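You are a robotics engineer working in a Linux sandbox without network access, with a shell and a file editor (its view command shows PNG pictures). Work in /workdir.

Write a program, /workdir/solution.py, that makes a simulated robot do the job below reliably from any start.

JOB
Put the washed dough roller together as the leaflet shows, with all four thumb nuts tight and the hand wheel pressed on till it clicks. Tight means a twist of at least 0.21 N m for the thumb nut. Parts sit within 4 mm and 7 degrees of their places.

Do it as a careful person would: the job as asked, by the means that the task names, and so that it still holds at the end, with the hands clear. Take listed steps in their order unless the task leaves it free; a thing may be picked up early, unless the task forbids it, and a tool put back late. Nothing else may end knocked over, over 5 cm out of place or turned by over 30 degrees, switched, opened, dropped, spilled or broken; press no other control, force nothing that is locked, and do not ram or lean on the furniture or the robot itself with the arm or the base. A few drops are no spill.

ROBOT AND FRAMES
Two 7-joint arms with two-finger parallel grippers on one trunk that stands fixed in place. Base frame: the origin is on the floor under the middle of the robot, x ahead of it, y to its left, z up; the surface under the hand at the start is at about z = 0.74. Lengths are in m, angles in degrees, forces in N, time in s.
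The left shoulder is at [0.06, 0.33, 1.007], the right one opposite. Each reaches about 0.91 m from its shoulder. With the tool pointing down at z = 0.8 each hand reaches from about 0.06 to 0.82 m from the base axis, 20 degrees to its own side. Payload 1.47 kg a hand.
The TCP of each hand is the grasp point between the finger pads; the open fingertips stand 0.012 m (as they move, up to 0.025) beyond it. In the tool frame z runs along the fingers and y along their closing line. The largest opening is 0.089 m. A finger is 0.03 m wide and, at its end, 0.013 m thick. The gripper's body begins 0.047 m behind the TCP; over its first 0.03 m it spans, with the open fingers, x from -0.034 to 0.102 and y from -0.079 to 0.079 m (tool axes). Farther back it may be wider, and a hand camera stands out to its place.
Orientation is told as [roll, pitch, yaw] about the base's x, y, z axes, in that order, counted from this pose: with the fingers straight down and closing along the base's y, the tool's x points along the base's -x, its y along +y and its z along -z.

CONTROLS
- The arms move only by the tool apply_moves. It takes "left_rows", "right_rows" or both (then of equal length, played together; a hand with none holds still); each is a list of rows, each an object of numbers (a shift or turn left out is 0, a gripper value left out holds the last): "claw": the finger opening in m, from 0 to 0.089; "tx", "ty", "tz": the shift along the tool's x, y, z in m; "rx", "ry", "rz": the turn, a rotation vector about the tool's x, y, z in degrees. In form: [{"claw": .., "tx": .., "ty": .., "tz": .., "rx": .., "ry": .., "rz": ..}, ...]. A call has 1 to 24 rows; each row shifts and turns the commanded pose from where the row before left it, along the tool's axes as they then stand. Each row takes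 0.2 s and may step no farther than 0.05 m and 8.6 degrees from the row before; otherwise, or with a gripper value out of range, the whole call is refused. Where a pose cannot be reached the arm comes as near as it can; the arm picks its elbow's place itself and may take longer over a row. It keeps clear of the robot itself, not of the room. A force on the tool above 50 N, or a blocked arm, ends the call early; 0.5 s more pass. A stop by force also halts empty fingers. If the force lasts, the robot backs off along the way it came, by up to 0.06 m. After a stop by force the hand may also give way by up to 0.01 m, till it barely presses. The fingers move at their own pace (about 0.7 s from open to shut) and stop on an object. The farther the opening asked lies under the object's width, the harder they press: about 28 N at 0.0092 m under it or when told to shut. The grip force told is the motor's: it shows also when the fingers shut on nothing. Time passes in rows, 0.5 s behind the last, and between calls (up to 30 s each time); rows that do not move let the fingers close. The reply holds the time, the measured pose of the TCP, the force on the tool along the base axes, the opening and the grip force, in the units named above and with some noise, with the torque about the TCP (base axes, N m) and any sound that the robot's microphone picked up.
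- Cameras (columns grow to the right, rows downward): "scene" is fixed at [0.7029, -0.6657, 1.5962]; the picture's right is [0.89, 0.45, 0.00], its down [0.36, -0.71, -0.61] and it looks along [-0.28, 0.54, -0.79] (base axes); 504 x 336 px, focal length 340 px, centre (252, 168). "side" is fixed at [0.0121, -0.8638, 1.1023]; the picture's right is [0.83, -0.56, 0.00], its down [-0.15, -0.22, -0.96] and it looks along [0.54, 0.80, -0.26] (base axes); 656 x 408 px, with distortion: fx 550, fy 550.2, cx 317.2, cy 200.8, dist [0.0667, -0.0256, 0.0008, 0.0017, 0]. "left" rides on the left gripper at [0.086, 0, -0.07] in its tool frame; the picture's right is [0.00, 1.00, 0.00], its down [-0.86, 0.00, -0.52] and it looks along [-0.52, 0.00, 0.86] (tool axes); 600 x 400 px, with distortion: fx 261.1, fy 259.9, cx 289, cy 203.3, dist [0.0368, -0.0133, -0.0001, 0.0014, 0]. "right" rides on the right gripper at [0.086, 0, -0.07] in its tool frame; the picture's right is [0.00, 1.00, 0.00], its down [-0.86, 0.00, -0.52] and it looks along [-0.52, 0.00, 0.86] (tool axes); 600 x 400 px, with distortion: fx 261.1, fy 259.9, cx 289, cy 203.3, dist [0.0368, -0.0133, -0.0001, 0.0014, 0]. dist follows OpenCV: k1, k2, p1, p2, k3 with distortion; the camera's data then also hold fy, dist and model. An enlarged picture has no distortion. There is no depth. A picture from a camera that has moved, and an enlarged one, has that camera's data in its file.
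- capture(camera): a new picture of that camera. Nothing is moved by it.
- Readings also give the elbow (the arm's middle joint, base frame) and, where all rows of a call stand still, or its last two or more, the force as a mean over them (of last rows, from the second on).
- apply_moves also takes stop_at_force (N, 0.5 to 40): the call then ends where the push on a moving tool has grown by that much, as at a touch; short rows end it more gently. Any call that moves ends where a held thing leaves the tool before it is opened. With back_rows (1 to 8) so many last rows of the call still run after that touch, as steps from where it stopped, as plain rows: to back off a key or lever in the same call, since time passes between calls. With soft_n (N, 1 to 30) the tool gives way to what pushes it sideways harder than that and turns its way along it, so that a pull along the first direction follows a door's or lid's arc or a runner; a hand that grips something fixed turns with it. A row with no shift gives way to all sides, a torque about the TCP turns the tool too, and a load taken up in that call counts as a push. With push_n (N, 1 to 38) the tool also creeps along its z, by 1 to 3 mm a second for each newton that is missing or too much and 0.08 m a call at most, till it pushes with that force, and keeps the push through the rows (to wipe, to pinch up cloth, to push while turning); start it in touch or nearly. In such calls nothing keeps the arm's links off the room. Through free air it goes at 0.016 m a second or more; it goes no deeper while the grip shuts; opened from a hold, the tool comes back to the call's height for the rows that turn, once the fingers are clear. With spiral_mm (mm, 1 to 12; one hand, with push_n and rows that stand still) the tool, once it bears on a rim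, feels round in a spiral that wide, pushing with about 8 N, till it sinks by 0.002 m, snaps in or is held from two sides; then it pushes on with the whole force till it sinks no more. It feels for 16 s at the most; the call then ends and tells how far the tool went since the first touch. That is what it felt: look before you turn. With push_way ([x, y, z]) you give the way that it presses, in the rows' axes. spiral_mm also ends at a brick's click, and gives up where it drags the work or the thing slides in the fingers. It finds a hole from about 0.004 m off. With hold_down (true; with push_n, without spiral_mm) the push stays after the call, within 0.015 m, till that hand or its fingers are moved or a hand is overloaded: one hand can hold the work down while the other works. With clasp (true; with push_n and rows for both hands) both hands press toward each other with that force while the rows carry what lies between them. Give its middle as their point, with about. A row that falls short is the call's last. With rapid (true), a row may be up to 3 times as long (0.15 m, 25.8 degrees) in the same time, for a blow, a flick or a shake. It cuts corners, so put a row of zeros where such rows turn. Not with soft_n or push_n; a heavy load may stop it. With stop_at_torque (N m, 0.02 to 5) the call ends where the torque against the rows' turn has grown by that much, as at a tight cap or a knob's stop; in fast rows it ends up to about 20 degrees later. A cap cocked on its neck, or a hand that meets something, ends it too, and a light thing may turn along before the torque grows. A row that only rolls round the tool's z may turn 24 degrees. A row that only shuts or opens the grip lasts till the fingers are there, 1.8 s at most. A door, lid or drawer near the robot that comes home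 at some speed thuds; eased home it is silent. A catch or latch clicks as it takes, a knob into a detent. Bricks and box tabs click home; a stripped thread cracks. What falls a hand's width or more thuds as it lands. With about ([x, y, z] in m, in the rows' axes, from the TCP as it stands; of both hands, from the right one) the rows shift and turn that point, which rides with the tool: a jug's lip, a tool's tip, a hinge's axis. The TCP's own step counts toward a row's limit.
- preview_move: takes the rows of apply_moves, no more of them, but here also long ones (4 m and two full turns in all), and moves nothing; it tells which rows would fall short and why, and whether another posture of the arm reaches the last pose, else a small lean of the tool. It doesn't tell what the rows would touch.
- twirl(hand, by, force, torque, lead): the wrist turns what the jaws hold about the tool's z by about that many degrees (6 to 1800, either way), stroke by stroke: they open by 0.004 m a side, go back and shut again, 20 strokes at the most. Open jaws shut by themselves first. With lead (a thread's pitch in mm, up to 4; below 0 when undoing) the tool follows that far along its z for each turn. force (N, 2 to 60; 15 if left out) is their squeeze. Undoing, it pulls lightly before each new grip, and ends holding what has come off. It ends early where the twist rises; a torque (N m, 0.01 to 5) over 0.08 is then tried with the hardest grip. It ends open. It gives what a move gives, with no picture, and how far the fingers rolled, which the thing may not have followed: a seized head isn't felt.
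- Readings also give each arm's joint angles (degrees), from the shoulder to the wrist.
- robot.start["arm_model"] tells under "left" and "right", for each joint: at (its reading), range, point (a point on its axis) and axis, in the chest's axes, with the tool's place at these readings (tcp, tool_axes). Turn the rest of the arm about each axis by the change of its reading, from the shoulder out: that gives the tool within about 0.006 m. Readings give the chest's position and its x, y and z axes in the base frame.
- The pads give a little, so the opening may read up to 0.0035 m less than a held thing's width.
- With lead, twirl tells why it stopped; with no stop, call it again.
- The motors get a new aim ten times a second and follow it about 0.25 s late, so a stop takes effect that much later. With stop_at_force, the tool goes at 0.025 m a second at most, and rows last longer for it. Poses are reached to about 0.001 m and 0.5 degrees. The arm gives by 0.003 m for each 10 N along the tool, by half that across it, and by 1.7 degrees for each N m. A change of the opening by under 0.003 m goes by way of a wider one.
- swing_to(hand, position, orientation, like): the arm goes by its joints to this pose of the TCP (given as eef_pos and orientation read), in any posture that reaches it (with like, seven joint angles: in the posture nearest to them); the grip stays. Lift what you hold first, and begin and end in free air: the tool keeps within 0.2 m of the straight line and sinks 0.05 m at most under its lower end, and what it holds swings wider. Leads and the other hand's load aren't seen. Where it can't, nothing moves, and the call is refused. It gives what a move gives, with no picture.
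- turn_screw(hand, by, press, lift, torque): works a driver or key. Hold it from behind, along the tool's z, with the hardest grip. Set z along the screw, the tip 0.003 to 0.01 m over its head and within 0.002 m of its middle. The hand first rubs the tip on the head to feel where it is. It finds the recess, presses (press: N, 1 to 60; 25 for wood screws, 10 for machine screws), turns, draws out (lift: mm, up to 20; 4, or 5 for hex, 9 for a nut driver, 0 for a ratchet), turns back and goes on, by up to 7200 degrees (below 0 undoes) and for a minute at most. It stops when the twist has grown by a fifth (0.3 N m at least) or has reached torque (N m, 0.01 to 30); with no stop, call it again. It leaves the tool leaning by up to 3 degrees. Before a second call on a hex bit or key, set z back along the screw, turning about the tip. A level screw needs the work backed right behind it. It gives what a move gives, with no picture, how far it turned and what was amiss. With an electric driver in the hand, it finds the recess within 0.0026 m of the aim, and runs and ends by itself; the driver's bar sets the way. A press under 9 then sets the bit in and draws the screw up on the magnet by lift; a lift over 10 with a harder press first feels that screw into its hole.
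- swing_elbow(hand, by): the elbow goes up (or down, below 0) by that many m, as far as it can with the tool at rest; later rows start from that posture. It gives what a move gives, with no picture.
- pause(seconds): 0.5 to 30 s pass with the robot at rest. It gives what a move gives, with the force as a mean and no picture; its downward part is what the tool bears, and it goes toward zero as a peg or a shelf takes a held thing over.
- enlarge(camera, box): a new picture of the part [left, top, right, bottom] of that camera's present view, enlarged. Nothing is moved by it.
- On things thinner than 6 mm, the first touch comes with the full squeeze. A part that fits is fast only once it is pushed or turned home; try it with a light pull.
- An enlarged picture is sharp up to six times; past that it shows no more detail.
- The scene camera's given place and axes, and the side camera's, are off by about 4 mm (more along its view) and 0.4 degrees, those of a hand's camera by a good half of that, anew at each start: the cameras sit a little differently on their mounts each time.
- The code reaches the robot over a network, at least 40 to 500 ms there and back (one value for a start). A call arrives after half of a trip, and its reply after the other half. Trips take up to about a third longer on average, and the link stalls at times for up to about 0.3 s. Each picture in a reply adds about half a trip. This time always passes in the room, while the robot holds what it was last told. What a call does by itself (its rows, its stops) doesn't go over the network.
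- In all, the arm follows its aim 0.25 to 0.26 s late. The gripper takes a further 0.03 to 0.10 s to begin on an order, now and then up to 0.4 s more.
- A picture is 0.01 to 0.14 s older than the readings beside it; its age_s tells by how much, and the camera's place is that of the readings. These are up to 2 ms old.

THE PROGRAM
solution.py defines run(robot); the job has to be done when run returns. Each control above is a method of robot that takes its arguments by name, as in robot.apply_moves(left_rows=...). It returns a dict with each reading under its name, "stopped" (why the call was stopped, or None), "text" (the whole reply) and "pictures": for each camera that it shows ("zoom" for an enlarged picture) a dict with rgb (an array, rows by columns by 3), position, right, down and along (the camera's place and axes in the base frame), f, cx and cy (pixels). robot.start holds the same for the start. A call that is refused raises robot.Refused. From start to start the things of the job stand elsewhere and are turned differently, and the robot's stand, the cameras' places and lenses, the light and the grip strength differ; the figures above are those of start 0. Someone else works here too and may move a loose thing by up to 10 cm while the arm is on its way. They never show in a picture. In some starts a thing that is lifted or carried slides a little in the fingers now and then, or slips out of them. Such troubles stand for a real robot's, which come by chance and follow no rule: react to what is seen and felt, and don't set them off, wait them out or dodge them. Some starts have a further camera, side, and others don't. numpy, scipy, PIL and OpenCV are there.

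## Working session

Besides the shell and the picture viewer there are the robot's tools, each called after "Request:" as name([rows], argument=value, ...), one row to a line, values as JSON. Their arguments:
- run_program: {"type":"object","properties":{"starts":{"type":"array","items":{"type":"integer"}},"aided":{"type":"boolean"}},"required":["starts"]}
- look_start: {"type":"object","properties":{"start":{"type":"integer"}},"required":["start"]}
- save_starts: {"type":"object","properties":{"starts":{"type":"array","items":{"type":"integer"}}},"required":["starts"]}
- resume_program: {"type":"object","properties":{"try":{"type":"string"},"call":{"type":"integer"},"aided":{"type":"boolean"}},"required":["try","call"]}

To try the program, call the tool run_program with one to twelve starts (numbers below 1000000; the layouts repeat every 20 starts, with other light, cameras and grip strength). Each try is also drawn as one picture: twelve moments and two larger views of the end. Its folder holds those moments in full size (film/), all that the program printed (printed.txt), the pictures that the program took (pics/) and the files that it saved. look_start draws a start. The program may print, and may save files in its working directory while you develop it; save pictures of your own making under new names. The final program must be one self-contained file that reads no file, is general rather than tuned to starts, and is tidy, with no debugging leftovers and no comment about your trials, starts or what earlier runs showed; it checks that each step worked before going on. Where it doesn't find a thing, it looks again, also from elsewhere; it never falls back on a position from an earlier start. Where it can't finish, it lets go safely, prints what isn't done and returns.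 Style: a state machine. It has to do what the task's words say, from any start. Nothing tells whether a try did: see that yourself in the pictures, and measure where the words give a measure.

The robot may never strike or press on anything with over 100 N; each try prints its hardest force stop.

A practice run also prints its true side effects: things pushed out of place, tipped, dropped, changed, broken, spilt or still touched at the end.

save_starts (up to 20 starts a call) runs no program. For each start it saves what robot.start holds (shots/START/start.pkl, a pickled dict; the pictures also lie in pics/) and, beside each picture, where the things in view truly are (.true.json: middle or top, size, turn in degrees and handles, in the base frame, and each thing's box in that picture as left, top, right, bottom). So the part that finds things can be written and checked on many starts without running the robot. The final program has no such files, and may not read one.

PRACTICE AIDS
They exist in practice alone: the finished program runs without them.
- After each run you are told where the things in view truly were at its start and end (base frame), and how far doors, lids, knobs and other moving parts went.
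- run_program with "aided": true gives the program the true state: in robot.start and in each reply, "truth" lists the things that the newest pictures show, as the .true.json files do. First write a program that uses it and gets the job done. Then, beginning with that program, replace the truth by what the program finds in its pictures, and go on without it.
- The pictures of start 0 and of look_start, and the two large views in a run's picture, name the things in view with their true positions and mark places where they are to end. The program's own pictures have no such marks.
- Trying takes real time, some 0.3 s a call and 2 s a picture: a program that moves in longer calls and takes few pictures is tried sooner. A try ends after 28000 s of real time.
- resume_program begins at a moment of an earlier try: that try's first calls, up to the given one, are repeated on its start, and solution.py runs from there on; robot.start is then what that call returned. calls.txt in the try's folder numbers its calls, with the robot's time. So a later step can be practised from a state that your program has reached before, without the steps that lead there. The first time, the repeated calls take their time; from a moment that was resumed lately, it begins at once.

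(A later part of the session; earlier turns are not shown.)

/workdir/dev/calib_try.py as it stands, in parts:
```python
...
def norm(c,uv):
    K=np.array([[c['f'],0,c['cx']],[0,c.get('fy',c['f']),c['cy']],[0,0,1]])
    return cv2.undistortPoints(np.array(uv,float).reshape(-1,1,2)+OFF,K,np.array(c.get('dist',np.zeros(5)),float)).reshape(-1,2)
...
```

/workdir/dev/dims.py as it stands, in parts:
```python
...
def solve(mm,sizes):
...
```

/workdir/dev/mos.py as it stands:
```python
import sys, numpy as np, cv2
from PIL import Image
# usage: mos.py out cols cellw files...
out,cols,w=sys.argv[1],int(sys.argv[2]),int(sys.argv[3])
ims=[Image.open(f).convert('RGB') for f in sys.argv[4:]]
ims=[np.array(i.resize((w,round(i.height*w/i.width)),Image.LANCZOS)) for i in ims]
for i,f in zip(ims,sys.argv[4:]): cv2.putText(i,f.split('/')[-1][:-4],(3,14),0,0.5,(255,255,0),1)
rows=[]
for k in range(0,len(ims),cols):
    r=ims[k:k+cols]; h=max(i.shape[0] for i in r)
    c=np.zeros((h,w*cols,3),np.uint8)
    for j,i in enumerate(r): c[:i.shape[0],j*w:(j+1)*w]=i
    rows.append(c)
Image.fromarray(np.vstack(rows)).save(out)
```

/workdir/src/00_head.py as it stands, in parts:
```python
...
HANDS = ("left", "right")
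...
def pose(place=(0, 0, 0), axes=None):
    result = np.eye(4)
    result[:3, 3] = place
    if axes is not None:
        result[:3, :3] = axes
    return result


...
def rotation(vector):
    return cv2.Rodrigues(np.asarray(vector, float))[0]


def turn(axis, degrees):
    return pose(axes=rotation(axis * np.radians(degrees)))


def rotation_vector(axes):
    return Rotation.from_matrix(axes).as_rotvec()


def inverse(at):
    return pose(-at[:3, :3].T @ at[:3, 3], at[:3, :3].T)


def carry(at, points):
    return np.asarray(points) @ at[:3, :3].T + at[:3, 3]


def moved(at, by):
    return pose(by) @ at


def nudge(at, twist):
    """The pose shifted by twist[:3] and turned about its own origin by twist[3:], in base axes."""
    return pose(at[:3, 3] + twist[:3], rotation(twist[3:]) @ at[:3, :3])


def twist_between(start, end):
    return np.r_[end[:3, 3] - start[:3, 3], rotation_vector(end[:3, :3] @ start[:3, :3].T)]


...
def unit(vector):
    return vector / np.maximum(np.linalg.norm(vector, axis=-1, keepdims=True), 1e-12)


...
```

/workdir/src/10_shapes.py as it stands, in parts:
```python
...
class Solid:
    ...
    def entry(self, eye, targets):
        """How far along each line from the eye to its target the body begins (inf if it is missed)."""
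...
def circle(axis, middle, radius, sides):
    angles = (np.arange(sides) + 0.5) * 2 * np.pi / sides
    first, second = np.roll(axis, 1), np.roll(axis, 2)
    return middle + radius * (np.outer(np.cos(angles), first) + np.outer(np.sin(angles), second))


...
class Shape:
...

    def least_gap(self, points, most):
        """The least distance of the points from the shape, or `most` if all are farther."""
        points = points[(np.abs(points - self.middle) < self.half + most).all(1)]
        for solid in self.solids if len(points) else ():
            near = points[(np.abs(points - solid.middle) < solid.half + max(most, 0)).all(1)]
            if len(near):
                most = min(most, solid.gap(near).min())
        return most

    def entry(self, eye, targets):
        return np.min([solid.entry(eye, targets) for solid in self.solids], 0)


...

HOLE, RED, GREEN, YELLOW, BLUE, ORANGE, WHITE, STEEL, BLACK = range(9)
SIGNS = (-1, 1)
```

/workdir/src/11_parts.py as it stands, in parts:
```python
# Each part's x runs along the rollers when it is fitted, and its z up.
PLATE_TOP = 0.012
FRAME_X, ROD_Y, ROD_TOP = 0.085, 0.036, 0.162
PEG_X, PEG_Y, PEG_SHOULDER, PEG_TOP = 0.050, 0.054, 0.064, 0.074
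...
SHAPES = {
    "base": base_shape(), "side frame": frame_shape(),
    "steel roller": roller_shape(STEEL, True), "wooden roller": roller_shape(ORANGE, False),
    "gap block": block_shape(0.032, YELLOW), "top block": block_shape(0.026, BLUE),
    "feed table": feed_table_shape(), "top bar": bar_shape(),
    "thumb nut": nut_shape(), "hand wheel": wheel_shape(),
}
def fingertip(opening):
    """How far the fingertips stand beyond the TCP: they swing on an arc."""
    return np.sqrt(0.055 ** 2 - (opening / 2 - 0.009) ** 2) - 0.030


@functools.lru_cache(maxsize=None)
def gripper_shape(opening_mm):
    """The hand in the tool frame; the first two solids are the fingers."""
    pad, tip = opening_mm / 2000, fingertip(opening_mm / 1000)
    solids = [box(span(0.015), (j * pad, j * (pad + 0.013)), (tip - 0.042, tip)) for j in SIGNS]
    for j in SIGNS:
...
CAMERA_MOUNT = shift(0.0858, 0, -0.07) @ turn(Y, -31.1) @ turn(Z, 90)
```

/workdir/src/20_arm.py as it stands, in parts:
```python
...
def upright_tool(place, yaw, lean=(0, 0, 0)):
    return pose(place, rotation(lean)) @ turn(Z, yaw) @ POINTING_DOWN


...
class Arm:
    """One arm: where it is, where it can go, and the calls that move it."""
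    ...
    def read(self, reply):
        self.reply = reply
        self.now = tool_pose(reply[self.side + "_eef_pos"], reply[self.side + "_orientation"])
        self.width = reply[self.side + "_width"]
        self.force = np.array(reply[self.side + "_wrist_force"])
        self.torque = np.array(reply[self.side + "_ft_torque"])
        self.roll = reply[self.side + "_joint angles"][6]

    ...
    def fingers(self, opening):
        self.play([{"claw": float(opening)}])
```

```bash
cd /workdir
python - <<'E'
import json,glob,collections,numpy as np
for n in range(20):
    seen={}
    for f in glob.glob(f'shots/{n}/pics/*.true.json'):
        d=json.load(open(f))
        for t in (d if isinstance(d,list) else d['things']): seen[(t['name'],tuple(t['centre']))]=t
    b=[t for t in seen.values() if t['name']=='roller base'][0]
    print(n,b['centre'],b['yaw'],b['foot_top_z'][0],[(t['name'],t['tilt'],t['foot_top_z']) for t in seen.values() if t['tilt'] not in(0,90)])
E
python dev/mos.py dev/v.png 4 480 $(for n in 6 7 8 10 11 12 15 18; do ls runs/009_start$n/pics/*_left.png | sed -n 3p;  ls runs/009_start$n/pics/*_right.png | sed -n 3p; done)
```

```text
0 [0.379, -0.058, 0.821] 95.0 0.74 []
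1 [0.49, 0.089, 0.821] 12.0 0.74 []
2 [0.42, 0.16, 0.821] -90.0 0.74 []
3 [0.473, -0.01, 0.821] 166.0 0.74 [('top block', 14, [0.739, 0.771])]
4 [0.408, 0.004, 0.821] -86.0 0.74 [('thumb nut', 42, [0.732, 0.771])]
5 [0.548, 0.062, 0.821] 11.0 0.74 [('top block', 17, [0.738, 0.771]), ('gap block', 24, [0.737, 0.777])]
6 [0.387, 0.075, 0.821] 28.0 0.74 [('top block', 18, [0.738, 0.771])]
7 [0.463, 0.06, 0.821] -89.0 0.74 [('feed table', 4, [0.74, 0.775])]
8 [0.469, 0.095, 0.821] -131.0 0.74 [('gap block', 24, [0.737, 0.777])]
9 [0.414, 0.099, 0.821] 90.0 0.74 []
10 [0.576, -0.01, 0.821] -91.0 0.74 [('thumb nut', 15, [0.737, 0.761])]
11 [0.508, -0.039, 0.821] -174.0 0.74 [('top block', 28, [0.737, 0.778])]
12 [0.528, 0.113, 0.821] -156.0 0.74 [('gap block', 24, [0.737, 0.777])]
13 [0.375, 0.045, 0.821] -13.0 0.74 []
14 [0.489, 0.131, 0.821] -2.0 0.74 [('top block', 23, [0.737, 0.772]), ('thumb nut', 15, [0.737, 0.761])]
15 [0.383, 0.183, 0.821] -157.0 0.74 [('top block', 17, [0.738, 0.771])]
16 [0.458, 0.179, 0.821] 178.0 0.74 [('gap block', 13, [0.738, 0.778])]
17 [0.465, 0.037, 0.821] -76.0 0.74 [('thumb nut', 14, [0.737, 0.762])]
18 [0.427, 0.085, 0.821] -91.0 0.74 []
19 [0.431, 0.146, 0.821] 87.0 0.74 [('top block', 23, [0.737, 0.772]), ('top block', 19, [0.737, 0.771]), ('thumb nut', 44, [0.734, 0.77])]
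```

View /workdir/dev/v.png

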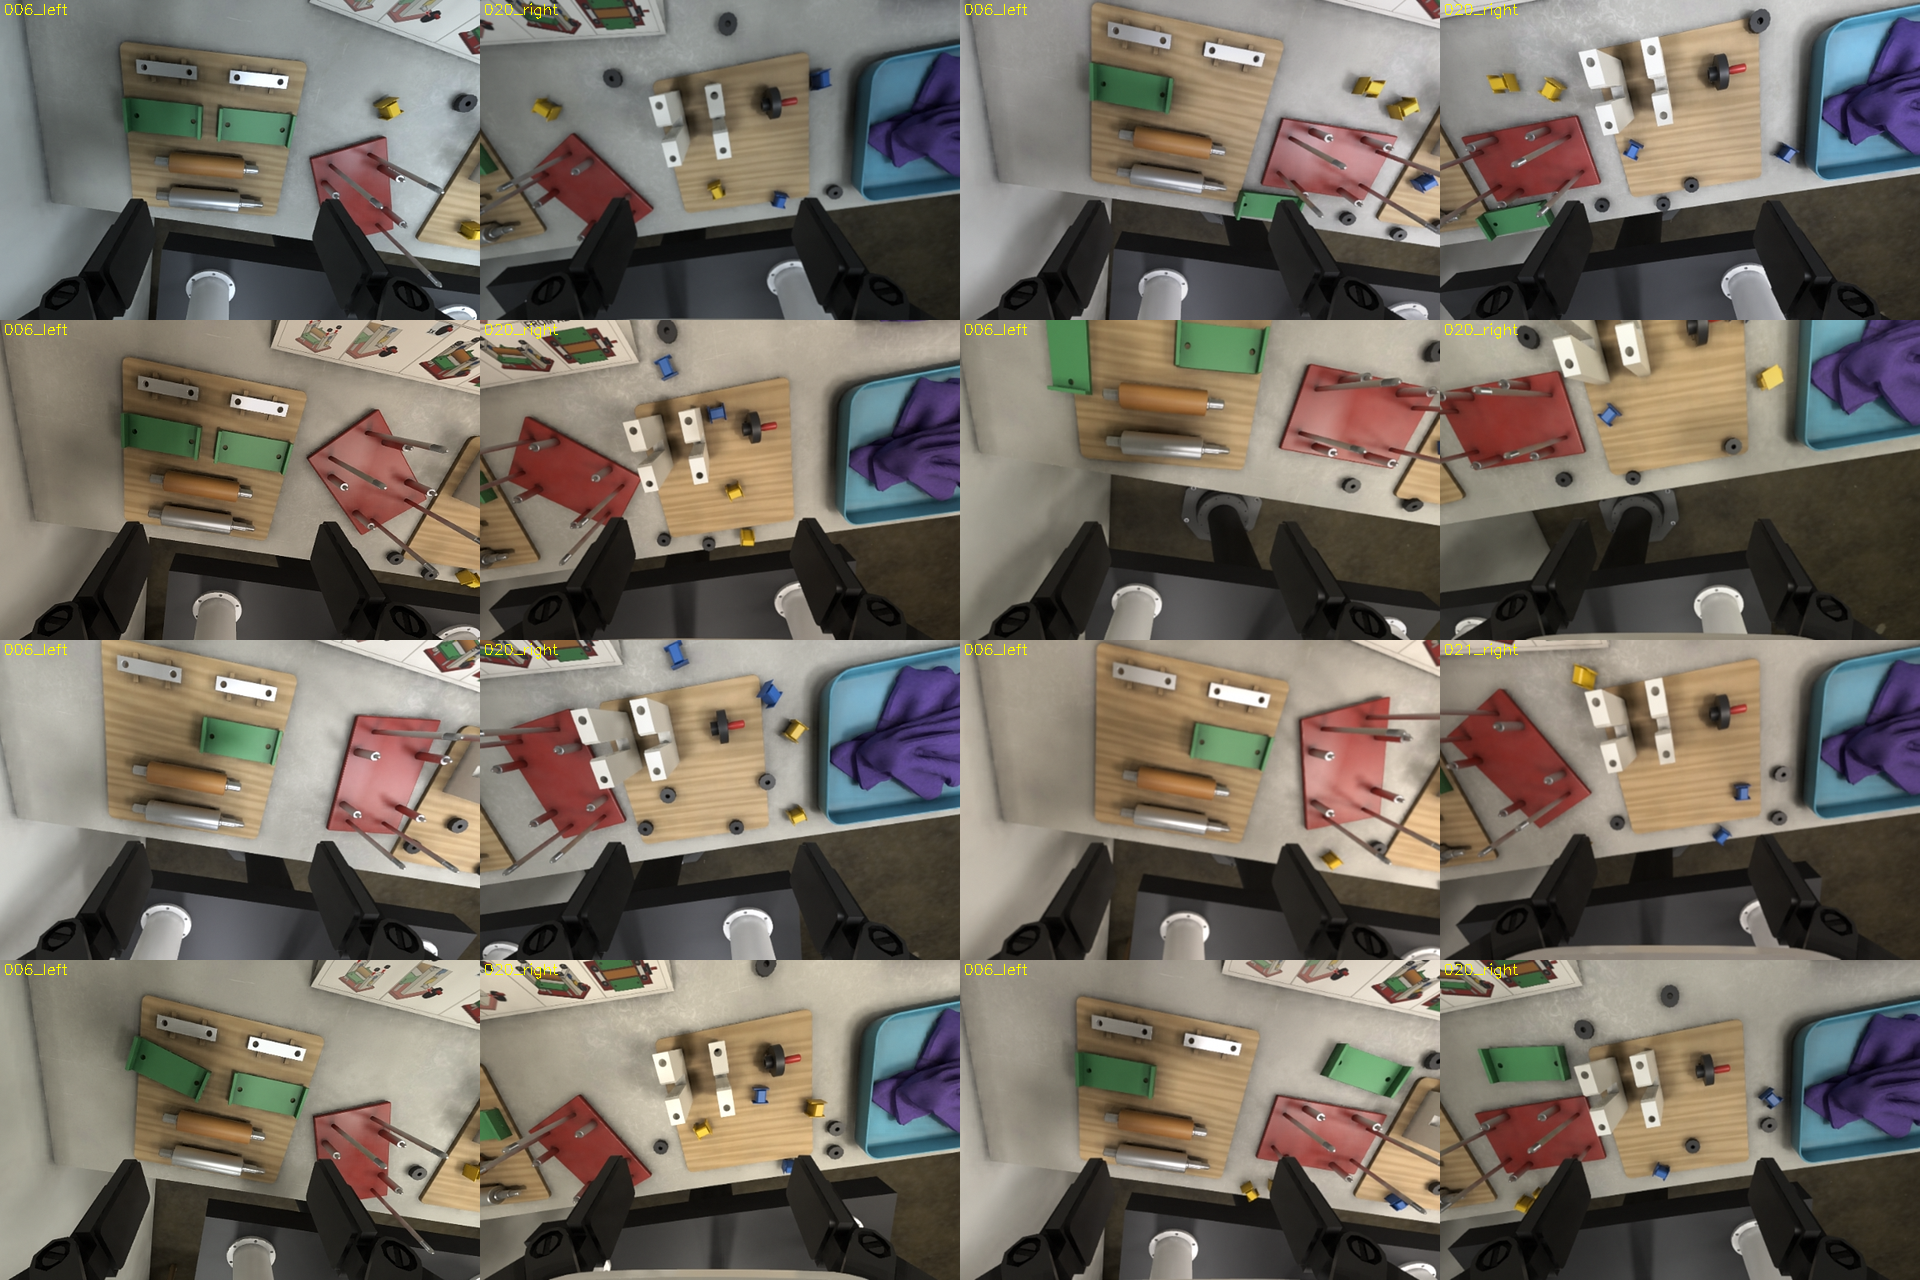

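```bash
cd /workdir && cat > src/30_camera.py <<'E'


# ------------------------------------------------------------------ cameras

CHROMAS = {  # log(red / green), log(blue / green) at full strength, and the tolerance of hue in degrees
    RED: (0.85, -0.02, 22), GREEN: (-0.50, -0.38, 25), YELLOW: (0.20, -1.25, 12), BLUE: (-0.45, 0.45, 25),
    ORANGE: (0.40, -0.58, 14), WOOD: (0.18, -0.32, 18),
}


def ramp(values, low, high):
    return np.clip((values - low) / (high - low), 0, 1)


def chroma_of(shade):
    return shade[..., [0, 2]] - shade[..., 1:2]


class Camera:
    """A hand camera, with the corrections that calibration finds for it."""

    def __init__(self, arm):
        self.arm, self.mount, self.offsets = arm, CAMERA_MOUNT, []
        picture = arm.robot.start["pictures"][arm.side]
        shade = cv2.blur(np.log(picture["rgb"].astype(np.float32) + 10), (5, 5))[::4, ::4]
        chromas = chroma_of(shade[shade.min(2) > np.log(70)])
        self.cast = np.zeros(2)
        for radius in (0.3, 0.25, 0.2, 0.15, 0.12, 0.1):
            near = np.linalg.norm(chromas - self.cast, axis=1) < radius
            self.cast = np.median(chromas[near], axis=0) if near.any() else self.cast
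        self.first = View(self, picture)

    def take(self, around=None):
        """A new view; enlarged if there are points (base frame) that it should be filled with."""
        robot, side = self.arm.robot, self.arm.side
        if around is not None:
            pixels = self.first.pixels(carry(inverse(self.arm.now @ self.mount), around))
            limit = self.first.size
            half = np.clip(np.ptp(pixels, axis=0) / limit, 0.2, 1).max() * limit / 2
            middle = np.clip((pixels.min(0) + pixels.max(0)) / 2, half, limit - half)
            if half[0] < 0.4 * limit[0]:
                frame = [int(value) for value in np.r_[middle - half, middle + half]]
                return View(self, robot.enlarge(camera=side, box=frame)["pictures"]["zoom"])
        return View(self, robot.capture(camera=side)["pictures"][side])


class View:
    """One picture without distortion, and where it was taken from."""

    def __init__(self, camera, picture):
        self.camera, self.opening = camera, camera.arm.width
        self.focal = np.array([picture["f"], picture.get("fy") or picture["f"]])
        self.centre = np.array([picture["cx"], picture["cy"]]) + (-0.25, -0.5)
        self.rgb = picture["rgb"]
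        self.size = np.array(self.rgb.shape[1::-1])
        self.matrix = np.vstack([np.c_[np.diag(self.focal), self.centre], Z])
        if picture.get("dist") is not None:
            self.rgb = cv2.undistort(self.rgb, self.matrix, np.array(picture["dist"], float))
        left, _, right = np.linalg.svd(np.array([picture["right"], picture["down"], picture["along"]]).T)
        self.given = pose(picture["position"], left @ right) @ inverse(CAMERA_MOUNT)
        camera.offsets.append(twist_between(self.given, camera.arm.now))
        self.tool = nudge(self.given, np.median(camera.offsets, axis=0))
        self.shade = cv2.GaussianBlur(np.log(self.rgb.astype(np.float32) + 20), (0, 0), 0.6)
        self.slopes = [cv2.Scharr(self.shade, -1, dx, 1 - dx, scale=1 / 32) for dx in (1, 0)]
        self.hand = gripper_shape(self.opening), self.tool
        self.likenesses = {}

    @property
    def eye(self):
        return self.tool @ self.camera.mount

    def pixels(self, seen):
        return seen[..., :2] / np.maximum(seen[..., 2:], 0.005) * self.focal + self.centre

    def project(self, points):
        return self.pixels(carry(inverse(self.eye), points))

    def rays(self, pixels):
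        ahead = (np.asarray(pixels) - self.centre) / self.focal
        return unit(np.c_[ahead, np.ones(len(ahead))] @ self.eye[:3, :3].T)

    def inside(self, pixels, border=0):
        return ((pixels >= border) & (pixels <= self.size - 1 - border)).all(-1)

    @functools.cached_property
    def free(self):
        """Where the picture is not taken up by the hand."""
        mask = np.zeros(self.size[::-1], np.uint8)
        for solid in self.hand[0].solids[:5]:
            seen = carry(inverse(self.camera.mount), solid.corners)
            cv2.fillConvexPoly(mask, cv2.convexHull(self.pixels(seen).astype(np.int32)), 1)
        return cv2.dilate(mask, np.ones((9, 9), np.uint8)) == 0

    def likeness(self, colour):
        """How much each pixel looks like the colour, from 0 to 1."""
        if colour not in self.likenesses:
            smooth = cv2.GaussianBlur(self.rgb.astype(np.float32), (0, 0), 0.7)
            chroma = chroma_of(np.log(smooth + 10)) - self.camera.cast.astype(np.float32)
            strength = np.hypot(chroma[..., 0], chroma[..., 1])
            light = smooth.max(2) / np.percentile(smooth.max(2)[self.free], 75)
            if colour in CHROMAS:
                red, blue, tolerance = CHROMAS[colour]
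                full = np.hypot(red, blue)
                along = (chroma[..., 0] * red + chroma[..., 1] * blue) / (full * strength + 1e-6)
                hue = np.degrees(np.arccos(np.clip(along, -1, 1)))
                result = ramp(hue, 1.5 * tolerance, 0.7 * tolerance) * ramp(strength, 0.4 * full, 0.75 * full)
            elif colour == BLACK:
                result = ramp(light, 0.62, 0.42) * ramp(strength, 0.36, 0.22)
            else:
                result = ramp(light, 0.25, 0.45) * ramp(strength, 0.30, 0.18)
            self.likenesses[colour] = result.astype(np.float32)
        return self.likenesses[colour]


def looking_at(point, yaw, distance, tilt=0.0):
    """The tool pose whose camera has the point in the middle of the view that the fingers leave free.

    At tilt 0 the tool is upright; a positive tilt makes the camera look more level.
    """
    eye = upright_tool(0 * Z, yaw) @ turn(Y, -tilt) @ CAMERA_MOUNT
    way = eye[:3, :3] @ rotation(X * np.radians(15)) @ Z
    return pose(point - distance * way, eye[:3, :3]) @ inverse(CAMERA_MOUNT)
E
cat > src/32_fit.py <<'E'


# ------------------------------------------------------------------ fitting shapes to the edges in pictures

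def sample(image, pixels):
    return cv2.remap(image, pixels.astype(np.float32), None, cv2.INTER_LINEAR, borderMode=cv2.BORDER_REPLICATE)


def in_sight(eye, points, blockers):
    """Which of the points no blocker, a (shape, pose), hides from the eye."""
    result = np.ones(len(points), bool)
    ways = points - eye
    lengths = np.linalg.norm(ways, axis=1)
    for shape, at in blockers:
        middle = carry(at, shape.middle) - eye
        along = np.clip(ways @ middle / lengths, 0, lengths)
        near = result & (middle @ middle - 2 * along * (ways @ middle) / lengths + along ** 2 < shape.half @ shape.half)
        if near.any():
            into = inverse(at)
            result[near] = shape.entry(carry(into, eye), carry(into, points[near])) > 1 - 0.0012 / lengths[near]
    return result


class Marks:
    """Points on the edges of a posed shape that a view shows, and the picture's edges found across each."""

    def __init__(self, view, shape, at, blockers, reach, most=260):
        eye = view.eye
        chosen = shape.outline(carry(inverse(at), eye[:3, 3]))
        seen = carry(inverse(eye) @ at, shape.points[chosen])
        chosen = chosen[(seen[:, 2] > 0.02) & view.inside(view.pixels(seen), 6)]
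        chosen = chosen[::1 + len(chosen) // most]
        chosen = chosen[in_sight(eye[:3, 3], carry(at, shape.points[chosen]), [view.hand, (shape, at), *blockers])]
        self.view, self.count = view, len(chosen)
        if self.count < 8:
            return
        points = carry(at, shape.points[chosen])
        seen = carry(inverse(eye), points)
        self.pixels = view.pixels(seen)
        step = view.project(points + 1e-4 * shape.tangents[chosen] @ at[:3, :3].T) - self.pixels
        self.scale = view.focal[0] / np.median(seen[:, 2])
        self.weights = np.minimum(np.linalg.norm(step, axis=1) * 1.5e4 / self.scale, 1)
        self.normals = unit(step) @ [[0, 1], [-1, 0]]
        pull = np.c_[self.normals, -(self.normals * seen[:, :2]).sum(1) / seen[:, 2]] * view.focal[0] / seen[:, 2:]
        self.mount_rates = -np.c_[pull, np.cross(seen, pull)]
        pull = pull @ eye[:3, :3].T
        self.rates = np.c_[pull, np.cross(points - at[:3, 3], pull)]
        self.noise = np.hypot(0.35, 0.00025 * self.scale)
        self.half = int(np.clip(reach * self.scale, 3, 90)) + 2
        self.read_across(shape.colours[chosen])

    def read_across(self, colours):
        view, steps = self.view, np.arange(-self.half, self.half + 1)
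        places = self.pixels[:, None] + steps[:, None] * self.normals[:, None]
        by_x, by_y = (sample(slope, places) for slope in view.slopes)
        x, y = self.normals.T[:, :, None, None]
        across = np.linalg.norm(by_x * x + by_y * y, axis=2)
        strength = np.maximum(across - 0.8 * np.linalg.norm(by_y * x - by_x * y, axis=2) - 0.008, 0)
        evidence = strength / (strength + 0.035)
        for colour in set(colours) & {*CHROMAS, BLACK}:
            rows = colours == colour
            evidence[rows] *= 0.3 + 0.7 * ndimage.maximum_filter1d(sample(view.likeness(colour), places[rows]), 5)
        before, here, after = across[:, :-2], across[:, 1:-1], across[:, 2:]
        self.peaks = evidence[:, 1:-1] * ((here >= before) & (here > after))
        self.places = steps[1:-1] + np.clip(0.5 * (before - after) / np.minimum(before - 2 * here + after, -1e-6), -1, 1)

    def match(self, expected, blur):
        """For each mark, the likeliest edge near where it is expected: its place, and how much it counts."""
        width = np.hypot(self.noise * 1.6, blur * self.scale)
        likely = self.peaks * np.exp(-0.5 * ((self.places - expected[:, None]) / width) ** 2)
        best = np.arange(self.count), likely.argmax(1)
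        return self.places[best], likely[best] * self.weights

    def scores(self, twists, blur):
        """How well the edges would be met after each of the twists."""
        width = np.hypot(0.8, blur * self.scale)
        offsets = np.arange(-int(2.5 * width), int(2.5 * width) + 1)
        spread = ndimage.grey_dilation(np.log(self.peaks + 1e-4), structure=-0.5 * (offsets[None] / width) ** 2)
        table = np.exp(spread)
        table = (table - 0.7 * table.mean(1, keepdims=True)) * self.weights[:, None]
        rows = np.arange(self.count)[::1 + self.count // 90]
        columns = (twists @ self.rates[rows].T + self.half - 0.5).astype(int).clip(0, table.shape[1] - 1)
        return table[rows, columns].mean(1) * self.count


def marks_in(views, shape, at, blockers, reach):
    found = [Marks(view, shape, at, blockers, reach) for view in views]
    return [marks for marks in found if marks.count >= 8]


def freedom(shifts, degrees, axes=np.eye(3)):
    """How far a pose may be off along and about each of the axes, as a map from unit noise to twists."""
    return np.kron(np.eye(2), axes) * np.r_[np.ones(3) * shifts, np.radians(np.ones(3) * degrees)]


@dataclass
class Fit:
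    """A pose, and the share of the shape's edges that the pictures show there."""
    at: np.ndarray
    support: float = 0.0
    count: int = 0


def search(marks, loose, reach):
    """The twist, within the freedom, that meets the most edges."""
    chance, best = np.random.default_rng(0), np.zeros((1, 6))
    for share, draws in ((1.0, 1200), (0.35, 60), (0.15, 60)):
        twists = np.repeat(best, draws, axis=0)
        twists = np.vstack([best, twists + share * chance.uniform(-1.3, 1.3, twists.shape) @ loose.T])
        scores = sum(each.scores(twists, 0.17 * reach * share ** 0.5) for each in marks)
        best = twists[np.argsort(-scores)[:8]]
    return best[0]


def fit(shape, start, views, blockers, loose, wide=True):
    """Fits a shape to the views, from a start that is off by about the freedom `loose` at most."""
    at = start
    if wide:
        reach = np.linalg.norm(loose[:3], 2) + np.linalg.norm(loose[3:], 2) * np.linalg.norm(shape.half) * 0.6
        marks = marks_in(views, shape, at, blockers, 1.6 * reach)
        at = nudge(at, search(marks, loose, reach)) if marks else at
    for blurs in ((0.0012, 0.001, 0.0008, 0.0006), (0.0005, 0.0003, 0.0)):
        marks = marks_in(views, shape, at, blockers, 0.003)
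        if not marks:
            return Fit(start)
        gone, change = np.linalg.pinv(loose) @ twist_between(start, at), np.zeros(6)
        for blur in blurs:
            normal, pulls = np.eye(6), -gone
            for each in marks:
                rates = each.rates @ loose
                places, weights = each.match(rates @ change, blur)
                weighted = rates.T * weights / (2 * each.noise ** 2)
                normal, pulls = normal + weighted @ rates, pulls + weighted @ places
            change = np.linalg.solve(normal, pulls)
        at = nudge(at, loose @ change)
    met = sum(each.match(each.rates @ loose @ change, 0)[1].sum() for each in marks)
    return Fit(at, met / sum(each.weights.sum() for each in marks), sum(each.count for each in marks))


def calibrate(things, views, blurs):
    """Adjusts the camera mounts together with the poses of things, which have a shape, a pose and a freedom."""
    cameras = list(dict.fromkeys(view.camera for view in views))
    mount_loose = freedom(0.003, 0.3)
    size = 6 * (len(cameras) + len(things))
    for blur in blurs:
        normal, pulls = np.eye(size), np.zeros(size)
        for k, camera in enumerate(cameras):
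            pulls[6 * k:6 * k + 6] = -np.linalg.solve(mount_loose, twist_between(np.eye(4), inverse(CAMERA_MOUNT) @ camera.mount))
        for k, thing in enumerate(things, len(cameras)):
            blockers = [(other.shape, other.at) for other in things if other is not thing]
            for marks in marks_in(views, thing.shape, thing.at, blockers, 0.001 + 2.5 * blur):
                index = np.r_[6 * cameras.index(marks.view.camera) + np.arange(6), 6 * k + np.arange(6)]
                rates = np.c_[marks.mount_rates @ mount_loose, marks.rates @ thing.loose]
                places, weights = marks.match(np.zeros(marks.count), blur)
                weighted = rates.T * weights / (2 * marks.noise ** 2)
                normal[np.ix_(index, index)] += weighted @ rates
                pulls[index] += weighted @ places
        changes = np.linalg.solve(normal, pulls).reshape(-1, 6)
        for camera, change in zip(cameras, changes):
            camera.mount = camera.mount @ nudge(np.eye(4), mount_loose @ change)
        for thing, change in zip(things, changes[len(cameras):]):
            thing.at = nudge(thing.at, thing.loose @ change)
E
python - <<'E'
s=open('src/10_shapes.py').read()
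s=s.replace("HOLE, RED, GREEN, YELLOW, BLUE, ORANGE, WHITE, STEEL, BLACK = range(9)","HOLE, RED, GREEN, YELLOW, BLUE, ORANGE, WOOD, WHITE, STEEL, BLACK = range(10)")
s=s.replace('''    def least_gap(self''','''    def outline(self, eye):
        """Which of the points lie on a contour or on a sharp edge that faces the eye."""
        toward = eye - self.points
        first, second = (toward * self.first).sum(1), (toward * self.second).sum(1)
        shown = (first * second < 0) | (self.sharp & (first > 0) & (second > 0))
        return np.flatnonzero(shown & ((self.colours != HOLE) | (first > 0.2 * np.linalg.norm(toward, axis=1))))

    def least_gap(self''')
open('src/10_shapes.py','w').write(s)
s=open('src/11_parts.py').read()
s=s.replace('''@functools.lru_cache(maxsize=None)
def gripper_shape(opening_mm):
    """The hand in the tool frame; the first two solids are the fingers."""
    pad, tip = opening_mm / 2000, fingertip(opening_mm / 1000)
''','''def gripper_shape(opening):
    """The hand in the tool frame; the first solids are the fingers, their links and the housing."""
    return gripper_shape_mm(round(1000 * opening))


@functools.lru_cache(maxsize=None)
def gripper_shape_mm(opening):
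    pad, tip = opening / 2000, fingertip(opening / 1000)
''')
s=s.replace("PLATE_TOP = 0.012\n","TABLE, BOARD_TOP = 0.740, 0.749\nPLATE_TOP = 0.012\n")
open('src/11_parts.py','w').write(s)
E
cat > dev/off.py <<'E'
"""offline helpers: load a survey, draw overlays"""
import pickle,time,glob,sys,types
exec(compile(''.join(open(f).read() for f in sorted(glob.glob('/workdir/src/[0-9]*.py'))),'/workdir/dev/all.py','exec'))
open('/workdir/dev/all.py','w').write(''.join(open(f).read() for f in sorted(glob.glob('/workdir/src/[0-9]*.py'))))
from PIL import Image
np.set_printoptions(suppress=True,precision=2,linewidth=170)
def load(path):
    d=pickle.load(open(path,'rb'))
    rb=types.SimpleNamespace(start=d['start'])
    arms={h:Arm(rb,h) for h in HANDS}; views=[]; truth={}
    for h,p,rd,tr in d['views']:
        arms[h].read(rd); views.append(View(arms[h].camera,p))
        for t in tr or []: truth[(t['name'],tuple(t['centre']))]=t
    for t in d['start'].get('truth',[]): truth[(t['name'],tuple(t['centre']))]=t
    return arms,views,list(truth.values())
def true_pose(t):
    k=t['name'].replace('roller base','base'); c=np.array(t['centre']); yaw=t['yaw']
    if 'roller' in k or k=='hand wheel': yaw=-90
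    if k=='top bar': yaw+=180
    T=turn(Z,yaw); return k,moved(T,c-T[:3,:3]@SHAPES[k].middle)
def overlay(v,items,scale=1):
    im=cv2.resize(v.rgb,None,fx=scale,fy=scale,interpolation=cv2.INTER_CUBIC)
    for sh,T in items:
        m=Marks(v,sh,T,[o for o in items if o[1] is not T],.002,most=2000)
        if m.count>=8:
            pl,w=m.match(np.zeros(m.count),0)
            for u,ww in zip((m.pixels+.5)*scale-.5,w/np.maximum(m.weights,.01)): cv2.circle(im,(int(u[0]*16),int(u[1]*16)),14,(0,255,255) if ww>.3 else (255,0,255),-1,cv2.LINE_AA,4)
    return im
def sheet(ims,cols,path='/workdir/dev/v.png'):
    h=max(i.shape[0] for i in ims); w=max(i.shape[1] for i in ims)
    out=np.zeros((h*-(-len(ims)//cols),w*cols,3),np.uint8)
    for k,i in enumerate(ims): out[k//cols*h:k//cols*h+i.shape[0],k%cols*w:k%cols*w+i.shape[1]]=i
    Image.fromarray(out).save(path)
SURVEYS=sorted(glob.glob('/workdir/runs/009*/survey.pkl'))
E
cat > dev/t_cal.py <<'E'
exec(open('/workdir/dev/off.py').read())
stats={}
for path in SURVEYS:
    arms,views,truth=load(path)
    things=[]
    for t in truth:
        if t['tilt'] in(0,90):
            k,T=true_pose(t); things.append(types.SimpleNamespace(kind=k,shape=SHAPES[k],at=T,true=T,loose=freedom((.003,.003,.00005),(0,0,2))))
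    t0=time.time(); base=[t for t in things if t.kind=='base']
    calibrate(base,views,(.004,.003,.002,.0015,.001,.0005))
    m=lambda:[np.r_[(inverse(CAMERA_MOUNT)@a.camera.mount)[:3,3]*1000,np.degrees(rotation_vector((inverse(CAMERA_MOUNT)@a.camera.mount)[:3,:3]))] for a in arms.values()]
    print(path[-22:-11],'base only',*m(),round(time.time()-t0,1))
    calibrate(things,views,(.001,.0005,.0003,0)); print('   all',*m(),round(time.time()-t0,1),'cast',[a.camera.cast for a in arms.values()])
    e=np.array([(t.at-t.true)[:2,3]*1000 for t in things]); print('   err mean',e.mean(0),'std',e.std(0),'max',abs(e).max())
    out=[]
    for t in things:
        bl=[(o.shape,o.at) for o in things if o is not t]
        f=fit(t.shape,t.at,views,bl,freedom(.002,2),wide=False); out.append(f'{t.kind[:7]} {f.support:.2f} dz{(f.at-t.at)[2,3]*1000:.1f}')
        for v in views:
            for s in t.shape.solids:
                p=carry(t.at,s.middle[None]+[[0,0,s.half[2]],[.3*s.half[0],0,s.half[2]]]); ok=in_sight(v.eye[:3,3],p,bl+[v.hand])&v.inside(v.project(p),8)
                if s.half[:2].min()<.007: continue
                for u in v.project(p)[ok].round().astype(int):
                    c=v.rgb[u[1],u[0]].astype(float); stats.setdefault((t.kind,s.colour),[]).append([*(chroma_of(np.log(c+10))-v.camera.cast),c.max()/np.percentile(v.rgb.max(2)[v.free],75),v.likeness(s.colour)[u[1],u[0]]])
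    print('  ',', '.join(out))
for k,s in stats.items():
    s=np.array(s); q=lambda x:np.percentile(x,[3,50,97]); print(k,len(s),'a',q(s[:,0]),'b',q(s[:,1]),'hue',q(np.degrees(np.arctan2(s[:,1],s[:,0]))).round(),'sat',q(np.hypot(s[:,0],s[:,1])),'light',q(s[:,2]),'lik',q(s[:,3]))
sheet([overlay(v,[(t.shape,t.at) for t in things])*np.where(v.free,1,0).astype(np.uint8)[...,None]+np.where(v.free,0,1).astype(np.uint8)[...,None]*(v.rgb//2+100) for v in views[:9]],3)
E
python dev/t_cal.py
```

```text
009_start10 base only [ 0.98 -0.29  1.25 -0.05 -0.02  0.06] [ 0.67 -0.   -6.    0.   -0.12 -0.04] 1.1
   all [ 1.01 -0.35  1.43 -0.04 -0.04  0.08] [ 0.47 -0.14 -5.98  0.01 -0.07 -0.01] 6.3 cast [array([ 0.04, -0.1 ], dtype=float32), array([ 0.03, -0.1 ], dtype=float32)]
   err mean [-0.32 -0.02] std [0.32 0.42] max 1.1021695359205164
   base 0.52 dz-0.2, steel r 0.18 dz-3.4, wooden  0.19 dz-0.8, side fr 0.54 dz0.3, gap blo 0.32 dz0.4, top blo 0.34 dz-0.8, top bar 0.42 dz-1.3, feed ta 0.63 dz0.0, side fr 0.53 dz0.3, gap blo 0.18 dz1.1, top blo 0.27 dz-0.4, top bar 0.45 dz-0.6, feed ta 0.62 dz-0.0, hand wh 0.43 dz-0.5, thumb n 0.48 dz0.1
009_start11 base only [ 1.36  0.03 -1.14  0.25 -0.17 -0.05] [-0.18 -0.84 -0.8  -0.02 -0.01 -0.09] 1.1
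   all [ 0.73 -0.54 -0.98  0.19 -0.08 -0.  ] [ 0.13 -1.04 -0.28 -0.01 -0.05 -0.09] 6.8 cast [array([ 0.01, -0.04], dtype=float32), array([ 0.01, -0.05], dtype=float32)]
   err mean [-0.23 -0.18] std [0.29 0.33] max 0.9504943588188874
   base 0.56 dz-0.1, steel r 0.48 dz-0.8, wooden  0.43 dz-0.5, side fr 0.57 dz0.1, gap blo 0.30 dz1.3, top bar 0.61 dz-0.3, feed ta 0.58 dz0.3, side fr 0.57 dz0.2, gap blo 0.26 dz-0.2, top blo 0.45 dz-0.4, top bar 0.59 dz-0.2, feed ta 0.59 dz-0.0, hand wh 0.58 dz-1.3, thumb n 0.55 dz0.3, thumb n 0.63 dz0.4
009_start12 base only [-0.93 -1.1  -0.67  0.11 -0.1  -0.2 ] [-0.37  2.59 -5.26  0.09 -0.08 -0.06] 1.1
   all [-1.41 -1.41 -0.37  0.09 -0.03 -0.17] [-0.54  2.24 -4.79  0.06 -0.04 -0.1 ] 7.7 cast [array([ 0.06, -0.1 ], dtype=float32), array([ 0.06, -0.08], dtype=float32)]
   err mean [-0.2   0.08] std [0.28 0.43] max 1.156542222298662
   base 0.46 dz-0.3, steel r 0.45 dz-0.6, wooden  0.38 dz-1.2, side fr 0.53 dz0.4, gap blo 0.26 dz-0.1, top blo 0.28 dz-0.2, top bar 0.57 dz-0.3, feed ta 0.48 dz-0.3, side fr 0.51 dz0.5, top blo 0.28 dz0.0, top bar 0.53 dz-0.6, feed ta 0.53 dz-0.1, hand wh 0.45 dz-0.4, thumb n 0.56 dz0.6, thumb n 0.50 dz0.1
009_start15 base only [ 2.51  0.63 -0.42  0.09 -0.05  0.06] [ 0.35  2.49 -4.26  0.16  0.02  0.17] 1.0
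   all [ 1.97  0.26 -0.48  0.05  0.02  0.08] [ 0.98  1.85 -4.07  0.08 -0.05  0.09] 7.4 cast [array([ 0.02, -0.1 ], dtype=float32), array([ 0.04, -0.11], dtype=float32)]
   err mean [-0.11 -0.3 ] std [0.3  0.41] max 0.9536929155483098
   base 0.56 dz-0.2, steel r 0.50 dz-0.3, wooden  0.47 dz-0.8, side fr 0.61 dz0.1, gap blo 0.33 dz0.4, top blo 0.34 dz-0.5, top bar 0.66 dz0.2, feed ta 0.60 dz0.1, side fr 0.57 dz0.2, gap blo 0.44 dz-0.5, top bar 0.61 dz-0.0, feed ta 0.60 dz-0.0, hand wh 0.52 dz-0.4, thumb n 0.73 dz-0.2, thumb n 0.60 dz0.1
009_start18 base only [-0.63  1.78 -1.91  0.2   0.27  0.31] [ 0.64  0.65 -0.19 -0.24  0.18  0.21] 1.2
   all [-0.89  1.38 -1.31  0.18  0.32  0.34] [ 1.39  0.53  0.59 -0.2   0.06  0.2 ] 7.2 cast [array([ 0.04, -0.08], dtype=float32), array([ 0.03, -0.08], dtype=float32)]
   err mean [-0.18 -0.16] std [0.4 0.3] max 0.6629662337088726
   base 0.53 dz-0.3, steel r 0.49 dz-0.4, wooden  0.46 dz-1.1, side fr 0.58 dz0.1, gap blo 0.31 dz-0.3, top blo 0.39 dz-0.1, top bar 0.66 dz-0.6, feed ta 0.58 dz0.1, side fr 0.56 dz0.2, gap blo 0.34 dz-0.2, top blo 0.36 dz1.0, top bar 0.64 dz-0.5, feed ta 0.57 dz-0.1, hand wh 0.53 dz-0.7, thumb n 0.56 dz0.9, thumb n 0.65 dz0.1
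009_start19 base only [ 0.02 -0.95 -0.79 -0.03 -0.32  0.01] [-1.44  2.15 -0.02  0.09  0.3   0.1 ] 1.0
   all [-0.45 -1.28 -0.23 -0.05 -0.24  0.02] [-0.77  2.28  0.61  0.14  0.21  0.12] 6.0 cast [array([ 0.06, -0.11], dtype=float32), array([ 0.04, -0.07], dtype=float32)]
   err mean [ 0.14 -0.09] std [0.33 0.32] max 0.7645078559785357
   base 0.54 dz-0.2, steel r 0.48 dz-0.1, wooden  0.48 dz-0.5, side fr 0.56 dz0.0, gap blo 0.38 dz-0.2, top bar 0.66 dz-0.2, feed ta 0.55 dz0.4, side fr 0.54 dz0.2, gap blo 0.40 dz0.2, top bar 0.66 dz-0.4, feed ta 0.57 dz0.2, hand wh 0.51 dz-0.2, thumb n 0.53 dz-0.1
/009_start4 base only [-0.99  0.09 -2.61  0.25 -0.03 -0.13] [-0.41  1.18 -3.83  0.21  0.    0.11] 1.0
   all [-1.54 -0.65 -2.31  0.17  0.05 -0.1 ] [ 0.09  0.66 -3.24  0.18 -0.06  0.08] 7.9 cast [array([ 0.04, -0.1 ], dtype=float32), array([ 0.09, -0.14], dtype=float32)]
   err mean [ 0.06 -0.08] std [0.36 0.31] max 1.0672619265049699
   base 0.55 dz-0.2, steel r 0.21 dz-0.4, wooden  0.17 dz-0.8, side fr 0.56 dz0.1, gap blo 0.22 dz0.8, top blo 0.29 dz-0.7, top bar 0.58 dz-0.4, feed ta 0.56 dz0.1, side fr 0.56 dz0.2, gap blo 0.34 dz-0.4, top blo 0.33 dz-0.6, top bar 0.54 dz-0.2, feed ta 0.58 dz0.0, hand wh 0.53 dz-0.7, thumb n 0.69 dz0.2
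/009_start6 base only [-0.88  0.6  -0.25  0.17 -0.08  0.01] [-2.03  1.09 -2.22  0.02  0.05  0.03] 0.9
   all [-1.26  0.9   0.4   0.25 -0.02 -0.02] [-1.48  0.55 -1.75 -0.05 -0.03 -0.01] 6.7 cast [array([-0.05,  0.  ], dtype=float32), array([-0.03, -0.02], dtype=float32)]
   err mean [0.08 0.1 ] std [0.35 0.42] max 0.9446183295395705
   base 0.53 dz-0.2, steel r 0.24 dz-1.7, wooden  0.23 dz0.2, side fr 0.56 dz0.2, gap blo 0.36 dz-0.5, top bar 0.62 dz-0.1, feed ta 0.60 dz0.1, side fr 0.56 dz0.4, gap blo 0.35 dz0.2, top blo 0.34 dz-0.2, top bar 0.57 dz-0.5, feed ta 0.61 dz-0.0, hand wh 0.49 dz-0.4, thumb n 0.64 dz0.2, thumb n 0.61 dz0.5
/009_start7 base only [ 0.8   0.38 -1.69  0.06 -0.01  0.08] [-1.5   0.65  1.81  0.18  0.23  0.01] 1.0
   all [ 0.29  0.21 -1.5   0.04  0.06  0.14] [-0.8   0.94  2.24  0.23  0.13  0.01] 6.9 cast [array([ 0.01, -0.01], dtype=float32), array([-0.  , -0.01], dtype=float32)]
   err mean [-0.24  0.11] std [0.23 0.3 ] max 0.6492137616316285
   base 0.54 dz0.0, steel r 0.47 dz-0.8, wooden  0.43 dz-1.0, side fr 0.58 dz0.3, gap blo 0.36 dz-0.1, top blo 0.34 dz-0.1, top bar 0.61 dz-0.3, feed ta 0.59 dz0.0, side fr 0.54 dz0.2, gap blo 0.37 dz-0.5, top blo 0.37 dz0.7, top bar 0.57 dz-0.4, hand wh 0.53 dz-0.7, thumb n 0.58 dz0.5, thumb n 0.61 dz0.5
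/009_start8 base only [ 0.51 -0.04  0.81  0.16 -0.14  0.  ] [-1.04  1.14 -2.16  0.12  0.06 -0.16] 1.0
   all [ 0.66 -0.59  0.97  0.1  -0.17  0.05] [-0.97  1.22 -1.83  0.14  0.08 -0.23] 7.2 cast [array([ 0.07, -0.11], dtype=float32), array([ 0.06, -0.1 ], dtype=float32)]
   err mean [-0.14 -0.1 ] std [0.27 0.3 ] max 0.7893574271012616
   base 0.55 dz-0.2, steel r 0.54 dz-0.3, wooden  0.51 dz-0.8, side fr 0.58 dz0.1, top blo 0.45 dz0.4, top bar 0.66 dz-0.5, feed ta 0.59 dz0.1, side fr 0.56 dz0.2, gap blo 0.40 dz-0.3, top blo 0.38 dz0.9, top bar 0.63 dz-0.5, feed ta 0.60 dz-0.0, hand wh 0.53 dz-0.4, thumb n 0.69 dz0.2, thumb n 0.71 dz0.4
('base', 1) 159 a [0.17 0.59 0.8 ] b [-0.05  0.02  0.05] hue [-16.   2.   7.] sat [0.22 0.59 0.8 ] light [0.56 0.82 1.08] lik [0.   0.83 1.  ]
('steel roller', 8) 300 a [-0.04 -0.01  0.11] b [-0.16  0.01  0.08] hue [-157.  112.  170.] sat [0.01 0.03 0.2 ] light [0.46 0.72 1.4 ] lik [0.87 1.   1.  ]
('wooden roller', 5) 98 a [0.23 0.3  0.32] b [-0.47 -0.43 -0.28] hue [-58. -54. -49.] sat [0.37 0.53 0.57] light [0.78 0.95 1.15] lik [0.36 1.   1.  ]
('wooden roller', 8) 219 a [-0.04  0.03  0.3 ] b [-0.41 -0.02  0.08] hue [-130.  -49.  139.] sat [0.01 0.08 0.52] light [0.46 0.73 1.53] lik [0. 1. 1.]
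('side frame', 7) 622 a [-0.06 -0.01  0.03] b [-0.05  0.01  0.09] hue [-106.  110.  153.] sat [0.   0.02 0.1 ] light [0.7  1.3  1.66] lik [1. 1. 1.]
('gap block', 3) 423 a [0.04 0.15 0.18] b [-1.26 -0.88 -0.5 ] hue [-86. -81. -76.] sat [0.51 0.89 1.27] light [0.93 1.33 1.6 ] lik [0.01 0.88 1.  ]
('top block', 4) 274 a [-0.48 -0.32 -0.16] b [0.3  0.45 0.54] hue [117. 126. 132.] sat [0.35 0.55 0.71] light [0.82 1.06 1.34] lik [0.4 1.  1. ]
('top bar', 8) 204 a [-0.04 -0.01 -0.  ] b [-0.    0.02  0.1 ] hue [-164.  122.  161.] sat [0.01 0.02 0.12] light [0.65 0.88 1.57] lik [1. 1. 1.]
('feed table', 2) 189 a [-0.58 -0.55 -0.35] b [-0.39 -0.36 -0.21] hue [-149. -147. -145.] sat [0.41 0.66 0.7 ] light [0.56 0.78 1.02] lik [0.72 1.   1.  ]
('hand wheel', 9) 64 a [-0.03 -0.01  0.14] b [0.03 0.06 0.07] hue [ 12.  96. 116.] sat [0.04 0.06 0.14] light [0.37 0.52 1.06] lik [0.   0.45 1.  ]
('thumb nut', 9) 370 a [-0.06 -0.01  0.1 ] b [-0.09  0.05  0.11] hue [-72.  99. 141.] sat [0.02 0.06 0.16] light [0.01 0.32 0.65] lik [0. 1. 1.]
```

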